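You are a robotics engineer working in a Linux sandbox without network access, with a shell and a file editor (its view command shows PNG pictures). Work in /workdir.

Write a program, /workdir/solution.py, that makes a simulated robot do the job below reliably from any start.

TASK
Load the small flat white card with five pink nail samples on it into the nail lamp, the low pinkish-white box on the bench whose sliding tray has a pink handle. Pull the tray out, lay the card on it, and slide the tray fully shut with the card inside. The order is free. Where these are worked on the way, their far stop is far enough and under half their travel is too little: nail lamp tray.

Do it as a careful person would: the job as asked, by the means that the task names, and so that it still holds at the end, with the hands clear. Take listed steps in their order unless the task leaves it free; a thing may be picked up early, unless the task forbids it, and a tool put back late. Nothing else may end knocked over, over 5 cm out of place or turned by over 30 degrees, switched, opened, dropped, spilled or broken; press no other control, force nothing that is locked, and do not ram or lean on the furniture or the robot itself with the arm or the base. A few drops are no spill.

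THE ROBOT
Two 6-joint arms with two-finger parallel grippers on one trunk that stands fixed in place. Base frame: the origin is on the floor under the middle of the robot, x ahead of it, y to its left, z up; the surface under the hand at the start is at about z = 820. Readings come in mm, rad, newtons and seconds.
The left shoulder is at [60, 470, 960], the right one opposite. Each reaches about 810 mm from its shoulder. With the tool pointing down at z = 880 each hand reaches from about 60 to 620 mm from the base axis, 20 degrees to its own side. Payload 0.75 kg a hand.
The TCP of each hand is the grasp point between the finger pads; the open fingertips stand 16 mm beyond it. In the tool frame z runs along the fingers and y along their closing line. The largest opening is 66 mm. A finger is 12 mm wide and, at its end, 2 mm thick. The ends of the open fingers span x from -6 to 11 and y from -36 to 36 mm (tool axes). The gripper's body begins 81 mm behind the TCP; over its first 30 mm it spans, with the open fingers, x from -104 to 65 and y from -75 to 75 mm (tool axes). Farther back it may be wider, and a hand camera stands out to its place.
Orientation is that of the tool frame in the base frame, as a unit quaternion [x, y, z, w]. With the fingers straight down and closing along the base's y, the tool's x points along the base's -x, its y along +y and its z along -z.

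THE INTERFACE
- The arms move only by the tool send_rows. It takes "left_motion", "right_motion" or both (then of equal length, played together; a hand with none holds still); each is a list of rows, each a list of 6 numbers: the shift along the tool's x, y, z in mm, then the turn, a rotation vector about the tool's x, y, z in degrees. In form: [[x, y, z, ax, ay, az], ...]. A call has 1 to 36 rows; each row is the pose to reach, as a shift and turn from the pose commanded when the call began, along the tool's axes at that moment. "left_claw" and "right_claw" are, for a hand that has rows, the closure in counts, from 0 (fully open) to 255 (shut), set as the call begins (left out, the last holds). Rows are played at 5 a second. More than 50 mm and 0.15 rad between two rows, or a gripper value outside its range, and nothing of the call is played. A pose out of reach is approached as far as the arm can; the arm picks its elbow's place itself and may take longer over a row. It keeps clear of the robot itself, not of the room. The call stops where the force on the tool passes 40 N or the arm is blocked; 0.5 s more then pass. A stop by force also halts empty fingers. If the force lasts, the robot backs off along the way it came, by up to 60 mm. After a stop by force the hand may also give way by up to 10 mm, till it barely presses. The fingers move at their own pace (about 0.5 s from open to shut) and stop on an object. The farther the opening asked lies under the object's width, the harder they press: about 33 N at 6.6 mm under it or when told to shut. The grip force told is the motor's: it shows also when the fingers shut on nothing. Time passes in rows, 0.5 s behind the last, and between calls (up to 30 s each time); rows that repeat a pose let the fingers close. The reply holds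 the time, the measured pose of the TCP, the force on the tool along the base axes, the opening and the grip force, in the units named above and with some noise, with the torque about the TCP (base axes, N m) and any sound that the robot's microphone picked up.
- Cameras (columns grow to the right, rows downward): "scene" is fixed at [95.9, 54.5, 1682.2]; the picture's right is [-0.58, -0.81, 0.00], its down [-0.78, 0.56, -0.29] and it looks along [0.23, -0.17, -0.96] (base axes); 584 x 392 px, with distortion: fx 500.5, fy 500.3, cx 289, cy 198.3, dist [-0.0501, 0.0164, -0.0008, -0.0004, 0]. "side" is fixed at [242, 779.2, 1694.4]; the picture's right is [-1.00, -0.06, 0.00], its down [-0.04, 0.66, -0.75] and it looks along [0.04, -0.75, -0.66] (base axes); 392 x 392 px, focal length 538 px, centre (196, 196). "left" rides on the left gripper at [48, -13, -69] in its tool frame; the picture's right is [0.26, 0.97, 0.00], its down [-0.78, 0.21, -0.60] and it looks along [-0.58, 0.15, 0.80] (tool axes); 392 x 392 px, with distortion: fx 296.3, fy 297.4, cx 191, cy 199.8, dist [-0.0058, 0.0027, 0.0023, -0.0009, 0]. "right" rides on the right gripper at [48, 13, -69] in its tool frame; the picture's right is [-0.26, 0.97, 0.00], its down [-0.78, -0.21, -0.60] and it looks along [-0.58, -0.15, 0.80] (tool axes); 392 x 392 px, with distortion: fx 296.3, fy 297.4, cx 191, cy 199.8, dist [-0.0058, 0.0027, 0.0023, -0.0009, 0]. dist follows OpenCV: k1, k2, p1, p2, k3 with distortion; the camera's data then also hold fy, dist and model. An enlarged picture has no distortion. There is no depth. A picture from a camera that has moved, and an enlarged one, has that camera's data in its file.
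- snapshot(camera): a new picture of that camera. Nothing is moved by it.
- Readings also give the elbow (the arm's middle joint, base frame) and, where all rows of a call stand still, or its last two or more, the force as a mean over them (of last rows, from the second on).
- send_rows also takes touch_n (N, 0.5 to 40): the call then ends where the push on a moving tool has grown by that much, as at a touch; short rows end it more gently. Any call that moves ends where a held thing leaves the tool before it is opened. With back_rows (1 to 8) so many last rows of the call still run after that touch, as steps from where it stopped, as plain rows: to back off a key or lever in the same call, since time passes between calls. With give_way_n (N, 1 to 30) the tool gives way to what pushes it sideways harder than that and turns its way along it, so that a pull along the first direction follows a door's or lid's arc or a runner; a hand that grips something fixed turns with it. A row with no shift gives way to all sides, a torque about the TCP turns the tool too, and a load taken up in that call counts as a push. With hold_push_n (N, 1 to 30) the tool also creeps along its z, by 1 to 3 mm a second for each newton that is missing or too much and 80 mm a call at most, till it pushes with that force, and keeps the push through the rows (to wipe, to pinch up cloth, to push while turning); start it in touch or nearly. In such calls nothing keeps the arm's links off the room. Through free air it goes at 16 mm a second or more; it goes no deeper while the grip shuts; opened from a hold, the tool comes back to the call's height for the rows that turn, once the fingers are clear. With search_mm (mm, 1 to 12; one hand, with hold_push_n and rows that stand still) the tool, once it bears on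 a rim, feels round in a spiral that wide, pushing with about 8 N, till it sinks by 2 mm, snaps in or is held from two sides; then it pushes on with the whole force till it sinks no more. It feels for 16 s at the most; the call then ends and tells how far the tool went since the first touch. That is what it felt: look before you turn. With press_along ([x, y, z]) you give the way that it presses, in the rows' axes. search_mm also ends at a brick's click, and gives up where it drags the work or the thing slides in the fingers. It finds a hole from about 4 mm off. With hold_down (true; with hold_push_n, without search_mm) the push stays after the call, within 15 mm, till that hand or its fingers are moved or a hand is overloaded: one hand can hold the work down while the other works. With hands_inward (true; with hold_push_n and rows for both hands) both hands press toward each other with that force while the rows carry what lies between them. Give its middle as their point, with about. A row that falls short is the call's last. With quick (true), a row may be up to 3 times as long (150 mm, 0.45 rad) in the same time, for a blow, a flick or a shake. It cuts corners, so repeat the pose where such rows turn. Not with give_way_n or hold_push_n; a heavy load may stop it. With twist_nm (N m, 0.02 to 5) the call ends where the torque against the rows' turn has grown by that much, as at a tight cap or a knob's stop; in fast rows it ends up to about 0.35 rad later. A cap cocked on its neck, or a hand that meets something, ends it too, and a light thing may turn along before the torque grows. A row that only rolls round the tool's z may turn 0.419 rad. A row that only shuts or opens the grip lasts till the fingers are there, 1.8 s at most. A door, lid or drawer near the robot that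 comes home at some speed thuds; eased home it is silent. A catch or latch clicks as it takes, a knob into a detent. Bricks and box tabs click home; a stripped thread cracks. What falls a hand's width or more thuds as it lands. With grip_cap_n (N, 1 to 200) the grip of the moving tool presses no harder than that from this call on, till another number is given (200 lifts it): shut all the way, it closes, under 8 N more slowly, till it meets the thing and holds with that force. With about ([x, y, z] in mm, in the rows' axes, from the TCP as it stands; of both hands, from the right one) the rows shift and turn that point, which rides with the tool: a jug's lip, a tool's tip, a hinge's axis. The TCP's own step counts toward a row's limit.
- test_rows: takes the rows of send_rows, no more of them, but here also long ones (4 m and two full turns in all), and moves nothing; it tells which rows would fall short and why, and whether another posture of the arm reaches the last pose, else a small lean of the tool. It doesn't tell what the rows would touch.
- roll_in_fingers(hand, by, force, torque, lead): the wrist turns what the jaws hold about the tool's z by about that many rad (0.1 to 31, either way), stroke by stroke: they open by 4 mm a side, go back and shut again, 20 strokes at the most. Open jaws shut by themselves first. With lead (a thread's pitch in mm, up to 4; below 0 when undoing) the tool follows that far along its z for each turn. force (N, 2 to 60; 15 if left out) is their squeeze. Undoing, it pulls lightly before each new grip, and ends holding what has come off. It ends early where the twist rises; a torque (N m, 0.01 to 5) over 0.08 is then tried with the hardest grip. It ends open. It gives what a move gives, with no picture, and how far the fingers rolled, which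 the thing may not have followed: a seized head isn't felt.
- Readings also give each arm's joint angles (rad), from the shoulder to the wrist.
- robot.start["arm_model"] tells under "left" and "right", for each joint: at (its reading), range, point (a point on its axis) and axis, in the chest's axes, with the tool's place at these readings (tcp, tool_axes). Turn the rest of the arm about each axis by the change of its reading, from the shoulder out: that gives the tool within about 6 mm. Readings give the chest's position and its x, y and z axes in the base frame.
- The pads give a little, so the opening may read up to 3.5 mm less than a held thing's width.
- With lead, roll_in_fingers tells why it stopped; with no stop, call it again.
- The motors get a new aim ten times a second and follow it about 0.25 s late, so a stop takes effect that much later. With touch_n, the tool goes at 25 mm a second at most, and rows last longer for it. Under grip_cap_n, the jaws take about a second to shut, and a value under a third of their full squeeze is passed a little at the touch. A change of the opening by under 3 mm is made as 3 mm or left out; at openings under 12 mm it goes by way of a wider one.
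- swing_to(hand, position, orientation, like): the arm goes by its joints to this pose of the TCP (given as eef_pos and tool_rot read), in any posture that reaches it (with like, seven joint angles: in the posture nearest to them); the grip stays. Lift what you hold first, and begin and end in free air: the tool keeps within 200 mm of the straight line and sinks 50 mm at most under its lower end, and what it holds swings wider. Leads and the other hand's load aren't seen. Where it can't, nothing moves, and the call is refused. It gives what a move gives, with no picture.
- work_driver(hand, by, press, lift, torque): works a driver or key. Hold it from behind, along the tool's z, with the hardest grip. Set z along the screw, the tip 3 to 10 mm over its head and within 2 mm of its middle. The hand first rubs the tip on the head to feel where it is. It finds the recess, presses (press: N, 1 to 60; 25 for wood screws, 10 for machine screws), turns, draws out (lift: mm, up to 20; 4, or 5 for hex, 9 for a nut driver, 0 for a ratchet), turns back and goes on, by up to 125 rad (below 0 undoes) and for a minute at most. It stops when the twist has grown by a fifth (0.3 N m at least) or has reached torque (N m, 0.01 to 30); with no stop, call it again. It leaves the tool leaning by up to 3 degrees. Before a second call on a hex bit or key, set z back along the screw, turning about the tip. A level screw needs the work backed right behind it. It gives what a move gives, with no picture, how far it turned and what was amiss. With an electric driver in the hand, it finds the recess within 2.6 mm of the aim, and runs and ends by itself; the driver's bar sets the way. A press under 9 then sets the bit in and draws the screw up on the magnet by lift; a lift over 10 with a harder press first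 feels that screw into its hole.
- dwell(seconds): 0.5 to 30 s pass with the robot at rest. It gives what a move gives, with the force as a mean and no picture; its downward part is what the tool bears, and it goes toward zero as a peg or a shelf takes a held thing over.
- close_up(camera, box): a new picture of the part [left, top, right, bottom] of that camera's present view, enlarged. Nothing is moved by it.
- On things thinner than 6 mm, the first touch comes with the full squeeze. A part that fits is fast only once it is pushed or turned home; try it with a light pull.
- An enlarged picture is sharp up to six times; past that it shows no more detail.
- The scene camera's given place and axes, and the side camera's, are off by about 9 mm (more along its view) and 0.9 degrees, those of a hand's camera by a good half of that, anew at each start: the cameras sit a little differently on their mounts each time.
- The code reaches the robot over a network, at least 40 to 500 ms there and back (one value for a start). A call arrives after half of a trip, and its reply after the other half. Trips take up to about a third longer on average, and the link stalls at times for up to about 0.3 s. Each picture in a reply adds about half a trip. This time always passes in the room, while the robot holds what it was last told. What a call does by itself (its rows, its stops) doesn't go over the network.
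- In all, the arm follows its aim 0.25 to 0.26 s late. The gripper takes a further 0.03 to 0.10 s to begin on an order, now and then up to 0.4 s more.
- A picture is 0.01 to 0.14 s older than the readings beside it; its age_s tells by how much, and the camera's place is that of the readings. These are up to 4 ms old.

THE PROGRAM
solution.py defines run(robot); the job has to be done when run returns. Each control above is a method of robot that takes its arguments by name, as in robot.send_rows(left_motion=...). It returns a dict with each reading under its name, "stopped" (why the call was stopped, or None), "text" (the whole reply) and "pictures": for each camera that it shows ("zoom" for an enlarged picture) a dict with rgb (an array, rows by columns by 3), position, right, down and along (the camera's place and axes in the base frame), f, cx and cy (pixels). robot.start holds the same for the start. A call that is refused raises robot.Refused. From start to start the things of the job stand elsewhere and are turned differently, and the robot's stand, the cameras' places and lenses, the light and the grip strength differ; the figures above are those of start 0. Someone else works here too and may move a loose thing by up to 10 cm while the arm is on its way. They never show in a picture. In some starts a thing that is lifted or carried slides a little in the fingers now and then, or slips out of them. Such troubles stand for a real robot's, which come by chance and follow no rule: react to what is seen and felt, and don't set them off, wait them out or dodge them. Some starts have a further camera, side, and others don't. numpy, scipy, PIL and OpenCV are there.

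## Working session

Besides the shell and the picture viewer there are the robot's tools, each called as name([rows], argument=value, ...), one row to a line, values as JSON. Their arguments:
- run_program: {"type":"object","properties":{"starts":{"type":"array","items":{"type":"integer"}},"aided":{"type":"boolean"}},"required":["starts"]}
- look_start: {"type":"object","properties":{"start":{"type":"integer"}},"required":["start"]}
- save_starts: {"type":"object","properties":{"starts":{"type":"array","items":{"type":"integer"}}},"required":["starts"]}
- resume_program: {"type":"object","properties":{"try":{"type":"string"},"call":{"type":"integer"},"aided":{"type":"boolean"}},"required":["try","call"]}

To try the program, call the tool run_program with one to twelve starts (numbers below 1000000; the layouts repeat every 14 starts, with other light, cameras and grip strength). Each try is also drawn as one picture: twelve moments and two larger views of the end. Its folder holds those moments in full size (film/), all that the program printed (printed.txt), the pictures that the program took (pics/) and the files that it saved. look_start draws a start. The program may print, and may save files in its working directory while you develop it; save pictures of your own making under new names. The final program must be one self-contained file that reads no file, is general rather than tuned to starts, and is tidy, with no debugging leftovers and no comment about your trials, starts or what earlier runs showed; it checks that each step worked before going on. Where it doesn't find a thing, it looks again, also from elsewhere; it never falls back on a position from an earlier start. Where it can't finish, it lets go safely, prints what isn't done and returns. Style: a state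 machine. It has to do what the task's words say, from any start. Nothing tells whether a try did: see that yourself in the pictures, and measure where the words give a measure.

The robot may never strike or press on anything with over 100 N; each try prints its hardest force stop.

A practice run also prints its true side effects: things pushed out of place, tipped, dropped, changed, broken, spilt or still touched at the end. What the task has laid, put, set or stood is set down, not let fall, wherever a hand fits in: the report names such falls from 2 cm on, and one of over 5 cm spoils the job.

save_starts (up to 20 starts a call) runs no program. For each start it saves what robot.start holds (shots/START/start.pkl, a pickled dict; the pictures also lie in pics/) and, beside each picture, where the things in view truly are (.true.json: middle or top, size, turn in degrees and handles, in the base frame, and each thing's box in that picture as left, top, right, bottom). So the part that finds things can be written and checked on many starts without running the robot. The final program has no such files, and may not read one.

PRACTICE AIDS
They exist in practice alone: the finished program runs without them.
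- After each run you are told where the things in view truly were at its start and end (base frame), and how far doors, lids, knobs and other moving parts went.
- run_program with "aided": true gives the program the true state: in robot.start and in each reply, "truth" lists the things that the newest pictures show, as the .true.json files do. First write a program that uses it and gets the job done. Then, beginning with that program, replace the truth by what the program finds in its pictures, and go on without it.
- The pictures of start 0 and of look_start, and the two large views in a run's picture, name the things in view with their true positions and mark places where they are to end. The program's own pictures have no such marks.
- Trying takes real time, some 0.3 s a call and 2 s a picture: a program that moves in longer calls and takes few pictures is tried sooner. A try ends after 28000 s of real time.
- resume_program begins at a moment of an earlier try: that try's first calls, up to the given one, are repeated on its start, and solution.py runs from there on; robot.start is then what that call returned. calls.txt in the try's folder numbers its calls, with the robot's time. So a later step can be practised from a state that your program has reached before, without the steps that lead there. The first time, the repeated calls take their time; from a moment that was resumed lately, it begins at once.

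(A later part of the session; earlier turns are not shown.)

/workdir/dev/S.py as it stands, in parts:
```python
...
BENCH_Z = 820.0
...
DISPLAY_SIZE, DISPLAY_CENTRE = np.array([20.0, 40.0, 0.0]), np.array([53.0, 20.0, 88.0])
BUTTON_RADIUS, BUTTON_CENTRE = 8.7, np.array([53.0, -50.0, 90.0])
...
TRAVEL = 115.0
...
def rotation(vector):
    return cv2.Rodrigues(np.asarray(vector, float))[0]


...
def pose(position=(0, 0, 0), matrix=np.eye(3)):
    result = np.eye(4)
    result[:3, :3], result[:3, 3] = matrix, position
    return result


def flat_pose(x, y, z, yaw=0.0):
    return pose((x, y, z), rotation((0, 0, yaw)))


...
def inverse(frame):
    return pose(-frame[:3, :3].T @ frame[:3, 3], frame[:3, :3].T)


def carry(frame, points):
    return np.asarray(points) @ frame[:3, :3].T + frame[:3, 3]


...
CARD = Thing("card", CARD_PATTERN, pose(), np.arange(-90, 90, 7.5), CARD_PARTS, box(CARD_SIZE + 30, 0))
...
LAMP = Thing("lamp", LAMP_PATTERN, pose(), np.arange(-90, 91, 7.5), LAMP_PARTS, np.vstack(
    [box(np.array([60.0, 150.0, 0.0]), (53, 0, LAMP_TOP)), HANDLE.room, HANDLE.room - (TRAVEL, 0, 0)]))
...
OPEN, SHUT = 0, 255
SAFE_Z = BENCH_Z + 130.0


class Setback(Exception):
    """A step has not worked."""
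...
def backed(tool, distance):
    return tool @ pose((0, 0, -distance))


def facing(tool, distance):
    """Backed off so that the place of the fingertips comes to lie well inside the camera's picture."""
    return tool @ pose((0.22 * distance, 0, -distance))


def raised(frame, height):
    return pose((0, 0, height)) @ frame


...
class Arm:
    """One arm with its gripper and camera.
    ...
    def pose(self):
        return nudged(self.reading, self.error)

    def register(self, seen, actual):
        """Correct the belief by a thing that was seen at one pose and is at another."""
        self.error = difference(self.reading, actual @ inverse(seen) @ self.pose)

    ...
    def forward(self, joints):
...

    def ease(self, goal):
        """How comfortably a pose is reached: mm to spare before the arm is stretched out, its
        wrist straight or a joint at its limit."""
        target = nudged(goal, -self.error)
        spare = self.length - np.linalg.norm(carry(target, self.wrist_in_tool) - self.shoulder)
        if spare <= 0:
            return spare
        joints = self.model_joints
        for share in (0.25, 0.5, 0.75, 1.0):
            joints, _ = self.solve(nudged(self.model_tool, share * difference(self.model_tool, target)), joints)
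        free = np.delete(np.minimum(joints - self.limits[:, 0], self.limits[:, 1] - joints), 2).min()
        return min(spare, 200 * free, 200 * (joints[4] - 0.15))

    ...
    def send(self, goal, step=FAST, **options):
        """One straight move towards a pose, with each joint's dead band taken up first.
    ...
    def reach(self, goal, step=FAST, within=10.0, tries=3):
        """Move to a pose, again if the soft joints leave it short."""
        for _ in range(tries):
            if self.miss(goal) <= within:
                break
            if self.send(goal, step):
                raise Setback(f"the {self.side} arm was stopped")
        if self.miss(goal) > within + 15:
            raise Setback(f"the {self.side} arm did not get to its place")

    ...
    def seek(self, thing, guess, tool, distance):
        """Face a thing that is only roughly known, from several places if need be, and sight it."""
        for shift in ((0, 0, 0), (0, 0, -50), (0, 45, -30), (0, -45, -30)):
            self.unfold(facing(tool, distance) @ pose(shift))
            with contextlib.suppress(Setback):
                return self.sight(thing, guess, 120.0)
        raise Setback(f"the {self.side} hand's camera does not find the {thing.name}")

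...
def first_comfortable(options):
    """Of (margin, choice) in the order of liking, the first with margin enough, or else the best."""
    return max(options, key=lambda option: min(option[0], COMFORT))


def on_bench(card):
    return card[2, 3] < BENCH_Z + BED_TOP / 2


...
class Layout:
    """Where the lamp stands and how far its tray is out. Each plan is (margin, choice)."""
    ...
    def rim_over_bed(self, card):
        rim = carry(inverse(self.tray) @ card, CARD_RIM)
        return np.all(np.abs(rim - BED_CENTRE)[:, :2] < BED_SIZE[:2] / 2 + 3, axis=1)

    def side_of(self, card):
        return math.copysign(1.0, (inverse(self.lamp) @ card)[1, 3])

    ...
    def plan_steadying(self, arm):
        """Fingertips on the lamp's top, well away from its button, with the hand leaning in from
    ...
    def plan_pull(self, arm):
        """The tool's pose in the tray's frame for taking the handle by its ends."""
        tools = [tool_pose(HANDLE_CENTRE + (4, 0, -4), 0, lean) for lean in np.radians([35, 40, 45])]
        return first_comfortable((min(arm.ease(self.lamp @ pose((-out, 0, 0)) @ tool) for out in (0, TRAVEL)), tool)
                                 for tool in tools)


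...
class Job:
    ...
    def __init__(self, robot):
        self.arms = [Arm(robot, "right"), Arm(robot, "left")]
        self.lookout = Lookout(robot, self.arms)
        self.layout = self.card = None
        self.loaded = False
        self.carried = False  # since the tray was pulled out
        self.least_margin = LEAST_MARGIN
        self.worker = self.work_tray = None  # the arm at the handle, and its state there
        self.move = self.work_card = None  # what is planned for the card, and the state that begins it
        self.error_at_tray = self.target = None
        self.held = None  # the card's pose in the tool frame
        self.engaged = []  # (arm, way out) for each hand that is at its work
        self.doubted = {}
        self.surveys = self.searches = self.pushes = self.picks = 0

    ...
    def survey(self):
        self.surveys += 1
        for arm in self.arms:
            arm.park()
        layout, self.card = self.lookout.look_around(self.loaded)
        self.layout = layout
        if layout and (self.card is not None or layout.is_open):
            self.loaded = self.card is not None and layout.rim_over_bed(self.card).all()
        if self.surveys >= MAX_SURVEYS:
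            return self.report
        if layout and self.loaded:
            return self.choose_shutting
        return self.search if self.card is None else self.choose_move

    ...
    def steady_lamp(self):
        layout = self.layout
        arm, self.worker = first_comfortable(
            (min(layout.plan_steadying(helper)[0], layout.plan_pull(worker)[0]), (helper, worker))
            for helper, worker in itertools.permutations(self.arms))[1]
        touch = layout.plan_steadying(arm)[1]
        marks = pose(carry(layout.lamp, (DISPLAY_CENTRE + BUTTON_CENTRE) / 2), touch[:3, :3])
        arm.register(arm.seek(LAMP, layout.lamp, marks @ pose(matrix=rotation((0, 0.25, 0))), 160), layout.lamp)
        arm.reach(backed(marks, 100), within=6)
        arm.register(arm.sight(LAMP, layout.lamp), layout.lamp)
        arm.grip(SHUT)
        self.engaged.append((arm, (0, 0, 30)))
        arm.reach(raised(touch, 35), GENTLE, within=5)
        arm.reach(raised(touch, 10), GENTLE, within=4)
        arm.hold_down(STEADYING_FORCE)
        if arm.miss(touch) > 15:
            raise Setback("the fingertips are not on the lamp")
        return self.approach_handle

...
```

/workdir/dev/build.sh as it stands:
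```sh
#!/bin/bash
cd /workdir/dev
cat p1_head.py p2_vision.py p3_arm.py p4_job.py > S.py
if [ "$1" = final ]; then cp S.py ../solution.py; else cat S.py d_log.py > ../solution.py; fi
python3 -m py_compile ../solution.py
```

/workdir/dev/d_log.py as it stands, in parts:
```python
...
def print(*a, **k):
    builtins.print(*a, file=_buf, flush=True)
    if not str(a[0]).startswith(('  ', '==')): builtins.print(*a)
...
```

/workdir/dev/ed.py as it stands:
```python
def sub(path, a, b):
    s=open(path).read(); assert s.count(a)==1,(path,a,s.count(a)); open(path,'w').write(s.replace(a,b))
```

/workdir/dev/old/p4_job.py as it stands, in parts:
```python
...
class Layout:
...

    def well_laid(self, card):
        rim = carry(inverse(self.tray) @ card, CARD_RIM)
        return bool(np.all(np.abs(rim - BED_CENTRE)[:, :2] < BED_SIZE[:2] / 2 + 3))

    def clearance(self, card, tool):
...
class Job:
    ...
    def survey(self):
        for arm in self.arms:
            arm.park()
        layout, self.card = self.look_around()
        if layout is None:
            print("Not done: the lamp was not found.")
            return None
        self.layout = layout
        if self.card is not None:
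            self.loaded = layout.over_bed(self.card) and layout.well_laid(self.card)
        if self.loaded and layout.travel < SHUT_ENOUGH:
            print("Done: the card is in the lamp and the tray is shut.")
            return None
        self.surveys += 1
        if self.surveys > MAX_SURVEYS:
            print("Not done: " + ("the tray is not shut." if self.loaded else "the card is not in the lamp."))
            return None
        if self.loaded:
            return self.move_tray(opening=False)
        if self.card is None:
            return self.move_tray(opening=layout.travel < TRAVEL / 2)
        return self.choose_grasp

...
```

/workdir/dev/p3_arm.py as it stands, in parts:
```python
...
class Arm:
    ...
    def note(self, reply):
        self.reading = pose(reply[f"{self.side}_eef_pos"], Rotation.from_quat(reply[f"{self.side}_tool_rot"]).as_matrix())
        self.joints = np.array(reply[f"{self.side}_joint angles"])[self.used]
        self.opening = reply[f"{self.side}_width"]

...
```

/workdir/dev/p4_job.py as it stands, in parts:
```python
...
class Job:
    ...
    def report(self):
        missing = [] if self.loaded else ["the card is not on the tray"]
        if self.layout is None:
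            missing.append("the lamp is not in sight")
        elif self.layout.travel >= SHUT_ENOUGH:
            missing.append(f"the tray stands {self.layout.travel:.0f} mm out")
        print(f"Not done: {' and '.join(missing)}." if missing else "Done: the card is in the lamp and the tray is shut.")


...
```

```bash
cd /workdir; python3 - <<'EOF'
import glob,re
R=[]
for d in sorted(glob.glob('runs/01[3-9]_*')):
    L=open(d+'/log.txt').read().split('\n'); st=''; best={}
    for l in L:
        if l.startswith('=='): st=l.split()[1]
        if ' F [' in l:
            f=[float(x) for x in re.findall(r'F \[([^\]]*)\]',l)[0].split(',')]; n=sum(x*x for x in f)**.5
            if n>best.get(st,(0,))[0]: best[st]=(n,d[5:],st,l.strip()[:36],f)
    R+=best.values()
R.sort(reverse=True)
for r in R[:22]: print('%.0f'%r[0],*r[1:])
EOF
grep 'stopped in' runs/011_start2/log.txt | cut -c1-330
```

```text
37 014_start2 steady_lamp send l tip [ 538.6   71.2 1022.4] le [-28.1, 20.2, -12.1]
35 015_start10 let_go send r tip [559.3 -40.1 940.7] len 1 [28.5, 20.9, 2.9]
35 015_start8 steady_lamp send r tip [ 477.4  -40.8 1030.4] le [-23.6, -22.4, -12.6]
34 015_start10 steady_lamp send r tip [560.6 -39.7 945.9] len 5 [-27.7, -19.4, -6.2]
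34 016_start100 push_tray send l tip [543.    8.6 841.5] len 1 [-22.5, 25.7, 1.8]
34 013_start1 carry_card send r tip [441.   84.7 852.5] len 1 [-17.0, -29.5, -0.9]
33 015_start1 carry_card send r tip [439.3  83.3 852.5] len 1 [-16.9, -28.4, -1.3]
32 016_start107 carry_card send r tip [445.4  35.8 852.1] len 1 [-17.4, -27.2, -1.8]
32 013_start27 carry_card send r tip [491.3 -18.3 851.7] len 1 [-20.7, -24.4, -2.4]
32 013_start3 steady_lamp send r tip [ 498.7  -88.6 1030.4] le [-24.0, -16.8, -12.8]
32 015_start3 steady_lamp send r tip [ 498.7  -88.6 1030.4] le [-23.2, -18.1, -12.2]
31 016_start108 steady_lamp send r tip [ 473.5  -28.7 1022.4] le [-21.0, -20.3, -10.9]
31 015_start8 let_go send r tip [551.2 -30.8 942.7] len 2 [-24.9, -17.5, -4.2]
31 016_start106 steady_lamp send r tip [559.5 -24.8 946.2] len 6 [-25.3, -16.6, -4.3]
30 013_start27 let_go send r tip [491.7 -14.6 862.8] len 1 [21.0, 22.0, -2.1]
30 016_start103 steady_lamp send r tip [545.1 -16.7 946.2] len 5 [-24.6, -17.4, -4.1]
30 016_start108 carry_card send l tip [407.6 -66.2 852.1] len 7 [-16.1, 25.7, -1.3]
30 016_start101 steady_lamp send r tip [ 500.8 -101.5 1030.4] le [-22.9, -15.8, -11.8]
30 016_start100 let_go send l tip [518.6   8.2 864. ] len 3 [17.1, -24.3, -5.2]
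30 013_start1 steady_lamp send r tip [572.   21.6 946.8] len 5 [-23.4, -18.8, -2.5]
30 016_start107 lay_card send r tip [447.6  37.1 836.1] len 1 [-17.3, -24.5, 2.7]
30 015_start1 lay_card send r tip [440.7  84.9 836.7] len 1 [-15.4, -25.8, 1.7]
   send l tip [638.3  68.  921.2] len 31 left [-1.8  0.6 12.9] [-0.6 -0.8  0. ] F [21.3, -15.7, 4.9] w 0.0 t 157.9 stopped in row 3 (left hand): the force on the tool passed its limit at 40 N (the readings are from after the stop); the commanded pose is now the measured one 
   send l tip [615.8  84.2 974.7] len 45 left [-14.3   9.6  39.2] [-1.  -1.3 -0.1] F [-26.5, 20.0, -6.8] w 0.0 t 161.4 stopped in row 3 (left hand): the force on the tool passed its limit at 40 N (the readings are from after the stop); the commanded pose is now the measured one 
```

```bash
cd /workdir/dev; cat > an6.py <<'EOF'
from S import *
import pickle,glob
np.set_printoptions(precision=2, suppress=True, linewidth=200)
class Rb: pass
for d in sorted(glob.glob('../runs/01[3-9]_*')):
    start,calls=pickle.load(open(d+'/calls.pkl','rb'))
    r=Rb(); r.start=start; out=[]
    for side in('right','left'):
        arm=Arm(r,side); T=[]; top=(0,)
        for st,a,rep in calls:
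            if side+'_motion' not in a or 'hold_push_n' in a: continue
            q=np.array(rep[side+'_joint angles'])[arm.used]; tool,J=arm.forward(q)
            F=np.array(rep[side+'_wrist_force']); M=np.array(rep[side+'_wrist_torque'])
            tau=J[:3].T@F/1000+J[3:].T@M
            spare=arm.length-np.linalg.norm(carry(tool,arm.wrist_in_tool)-arm.shoulder)
            if st not in('pull_tray','push_tray','pick_card','lay_card'): T.append(np.r_[tau,spare])
            if np.linalg.norm(F)>top[0]: top=(round(np.linalg.norm(F)),round(spare),st[:6],tau[1:3])
        T=np.array(T)
        if len(T)>5: out.append('%s tau %s minspare %.0f top %s'%(side[0],np.percentile(abs(T[:,1:3]),90,axis=0),T[:,6].min(),' '.join(map(str,top))))
    print(d[8:],' | '.join(out))
EOF
python3 an6.py
```

```text
013_start1 r tau [4.49 5.63] minspare 19 top 34 22 carry_ [3.38 7.24] | l tau [2.05 5.07] minspare 121 top 24 125 push_t [1.15 6.53]
013_start27 r tau [4.67 5.97] minspare 21 top 32 31 carry_ [4.03 8.02] | l tau [3.91 4.62] minspare 24 top 29 24 steady [3.21 6.57]
013_start3 r tau [4.75 6.36] minspare 22 top 32 22 steady [4.6 7.9] | l tau [2.93 4.22] minspare 52 top 24 104 pull_t [ 1.21 -4.95]
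014_start0 r tau [4.4  4.65] minspare 49 top 25 67 steady [ 1.57 -3.88] | l tau [2.77 5.69] minspare 34 top 30 34 drag_c [1.85 5.86]
014_start2 r tau [4.34 5.77] minspare 43 top 29 58 push_t [2.   6.59] | l tau [4.61 5.79] minspare 7 top 37 7 steady [4.69 7.5 ]
014_start3 r tau [3.36 4.93] minspare 180 top 19 236 pick_c [-0.38  5.43]
014_start7 r tau [4.03 4.76] minspare 38 top 27 38 steady [1.47 5.46] | l tau [1.32 5.03] minspare 82 top 24 93 push_t [1.86 6.65]
015_start1 r tau [4.77 5.29] minspare 17 top 33 22 carry_ [3.48 7.13] | l tau [1.41 5.11] minspare 87 top 24 123 push_t [1.76 6.91]
015_start10 r tau [4.64 6.59] minspare 9 top 35 26 let_go [-1.91 -6.86] | l tau [2.88 4.59] minspare 85 top 24 89 push_t [1.91 6.49]
015_start11 r tau [3.48 4.44] minspare 95 top 20 90 pick_c [0.6  5.14]
015_start3 r tau [4.22 6.17] minspare 22 top 32 22 steady [4.22 7.69] | l tau [2.76 4.5 ] minspare 52 top 25 52 take_h [0.8  5.04]
015_start7 r tau [4.35 5.1 ] minspare 30 top 27 32 carry_ [3.37 6.77] | l tau [1.59 5.34] minspare 73 top 27 71 push_t [1.87 6.7 ]
015_start8 r tau [4.31 6.69] minspare 12 top 35 12 steady [4.44 7.63] | l tau [2.25 4.57] minspare 83 top 24 93 push_t [1.39 6.28]
016_start100 r tau [4.5  5.99] minspare 42 top 28 47 steady [1.13 5.52] | l tau [1.82 5.72] minspare 35 top 34 34 push_t [2.3  6.77]
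016_start101 r tau [4.27 6.32] minspare 30 top 30 30 steady [4.08 7.67] | l tau [3.36 4.2 ] minspare 52 top 25 56 push_t [0.97 5.37]
016_start102 r tau [4.3  5.07] minspare 44 top 26 55 steady [1.69 5.75] | l tau [2.78 5.71] minspare 85 top 27 86 push_t [1.29 6.72]
016_start103 r tau [4.88 6.22] minspare 34 top 30 36 steady [2.43 6.75] | l tau [3.34 4.52] minspare 81 top 23 81 take_h [-0.01  4.82]
016_start104 r tau [4.33 5.48] minspare 46 top 26 54 carry_ [2.04 6.43] | l tau [1.77 5.06] minspare 83 top 25 90 push_t [1.64 6.68]
016_start106 r tau [3.95 6.09] minspare 26 top 31 26 steady [2.72 6.52] | l tau [1.63 4.52] minspare 81 top 24 81 take_h [0.1  5.26]
016_start107 r tau [5.58 6.56] minspare 21 top 32 36 carry_ [3.78 8.08] | l tau [2.32 5.05] minspare 80 top 26 89 push_t [1.19 6.44]
016_start108 r tau [4.57 5.72] minspare 24 top 31 27 steady [3.94 7.64] | l tau [4.1  5.72] minspare 18 top 30 18 carry_ [3.27 6.5 ]
016_start109 r tau [3.91 4.84] minspare 21 top 30 21 steady [1.18 4.85] | l tau [1.58 4.79] minspare 53 top 28 48 push_t [1.96 6.48]
016_start110 r tau [4.76 4.7 ] minspare 45 top 24 50 carry_ [2.46 6.13] | l tau [1.81 5.06] minspare 77 top 26 76 push_t [1.32 6.25]
```

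```bash
cd /workdir/dev; cat > t11.py <<'EOF'
from S import *
import pickle,json,glob,time
class Rb: pass
for n in [0,1,2,3,11,27]:
    r=Rb(); r.start=pickle.load(open(f'/workdir/shots/{n}/start.pkl','rb'))
    th={}
    for f in glob.glob(f'/workdir/shots/{n}/pics/*.true.json'):
        for t in json.load(open(f))['things']: th[t['name']]=t
    arms=[Arm(r,'right'),Arm(r,'left')]
    c=th['nail lamp']['centre']; lay=Layout(flat_pose(c[0]-88,c[1],820),TRAVEL)
    lean=lambda T: round(math.degrees(math.acos(-T[2,2])))
    for arm in arms:
        m,touch=lay.plan_steadying(arm)
        marks = pose(carry(lay.lamp, (DISPLAY_CENTRE + BUTTON_CENTRE) / 2), touch[:3, :3])
        print(n,c[:2],arm.side,'touch',round(m),lean(touch),'look',[round(arm.ease(facing(marks@pose(matrix=rotation((0,t,0))),160))) for t in(.25,.15,.05)],'near',round(arm.ease(backed(marks,100))),'above',round(arm.ease(raised(touch,35))),'pull',round(lay.plan_pull(arm)[0]))
EOF
python3 t11.py
```

```text
0 [570.0, 50.0] right touch 44 40 look [30, 64, 97] near 66 above 36 pull 17
0 [570.0, 50.0] left touch 98 35 look [39, 72, 105] near 82 above 88 pull 83
1 [570.0, 100.0] right touch 43 50 look [59, 91, 79] near 76 above 36 pull -28
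1 [570.0, 100.0] left touch 119 35 look [64, 96, 127] near 108 above 109 pull 121
2 [620.0, 0.0] right touch 44 45 look [50, 81, 112] near 78 above 36 pull 33
2 [620.0, 0.0] left touch 47 40 look [6, 39, 71] near 40 above 38 pull 33
3 [570.0, 0.0] right touch 57 35 look [29, 62, 96] near 72 above 47 pull 43
3 [570.0, 0.0] left touch 73 35 look [12, 46, 79] near 54 above 63 pull 43
11 [620.0, 50.0] right touch 32 50 look [53, 84, 98] near 71 above 25 pull -9
11 [620.0, 50.0] left touch 55 35 look [3, 35, 67] near 44 above 46 pull 53
27 [620.0, 0.0] right touch 44 45 look [50, 81, 111] near 78 above 36 pull 33
27 [620.0, 0.0] left touch 47 40 look [6, 39, 71] near 40 above 38 pull 33
```

```bash
cd /workdir/dev; cat > e7.py <<'EOF'
from ed import sub
P='p4_job.py'; A='p3_arm.py'
sub(A,'''SAFE_Z = BENCH_Z + 130.0
''','''SAFE_Z = BENCH_Z + 130.0
# With less reach to spare than this, the joints' friction alone may read as force enough for a stop.
STRETCHED = 30.0
''')
sub(A,'''    def ease(self, goal):''','''    def spare(self, tool):
        return self.length - np.linalg.norm(carry(tool, self.wrist_in_tool) - self.shoulder)

    def ease(self, goal):''')
sub(A,'''        spare = self.length - np.linalg.norm(carry(target, self.wrist_in_tool) - self.shoulder)
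        if spare''','''        spare = self.spare(target)
        if spare''')
sub(A,'''            if self.send(goal, step):
                raise Setback(f"the {self.side} arm was stopped")
''','''            stopped = self.send(goal, step)
            if stopped and self.spare(self.reading) > STRETCHED:
                raise Setback(stopped)
''')
sub(P,'''        arm.register(arm.seek(LAMP, layout.lamp, marks @ pose(matrix=rotation((0, 0.25, 0))), 160), layout.lamp)
''','''        steeper = [marks @ pose(matrix=rotation((0, tilt, 0))) for tilt in (0.25, 0.12)]
        outlook = first_comfortable((arm.ease(facing(tool, 160)), tool) for tool in steeper)[1]
        arm.register(arm.seek(LAMP, layout.lamp, outlook, 160), layout.lamp)
''')
sub(P,'''    def side_of(self, card):''','''    def well_laid(self, card):
        return self.rim_over_bed(card).all() and abs((inverse(self.tray) @ card)[1, 3]) < 25

    def side_of(self, card):''')
sub(P,'''layout.rim_over_bed(self.card).all()''','''layout.well_laid(self.card)''')
sub(P,'''        self.held = None
        if on_bench(self.target):''','''        self.held = None
        self.doubted.pop(CARD.name, None)
        if on_bench(self.target):''')
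EOF
python3 e7.py; ./build.sh; python3 -m pyflakes S.py 2>&1 | head; awk 'length>120' S.py | wc -l;  awk 'length>120{print FILENAME": "FNR": "length}' p?_*.py; wc -l S.py
```

```text
python3.13: No module named pyflakes
2
p3_arm.py: 77: 122
p4_job.py: 527: 122
1156 S.py
```

```bash
cd /workdir/dev; cat > e8.py <<'EOF'
from ed import sub
P='p4_job.py'; A='p3_arm.py'
sub(A,'''        self.reading = pose(reply[f"{self.side}_eef_pos"], Rotation.from_quat(reply[f"{self.side}_tool_rot"]).as_matrix())
''','''        orientation = Rotation.from_quat(reply[f"{self.side}_tool_rot"])
        self.reading = pose(reply[f"{self.side}_eef_pos"], orientation.as_matrix())
''')
sub(P,'''        print(f"Not done: {' and '.join(missing)}." if missing else "Done: the card is in the lamp and the tray is shut.")
''','''        if missing:
            print(f"Not done: {' and '.join(missing)}.")
        else:
            print("Done: the card is in the lamp and the tray is shut.")
''')
EOF
python3 e8.py; ./build.sh; cd ..; for d in runs/01[3-6]_*; do echo -n "${d#runs/} "; awk '/^== take_handle/{f=1;n=0;next} /^==/{if(f)printf "%d ",n; f=0} f&&/send/{n++}' $d/log.txt; grep -A40 '== take_handle' $d/log.txt | grep -m1 'grip . (255, 20' | awk '{printf "w %s",$5}'; echo; done | paste - - - | column -t | cut -c1-150
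```

```text
bash: column: command not found
```

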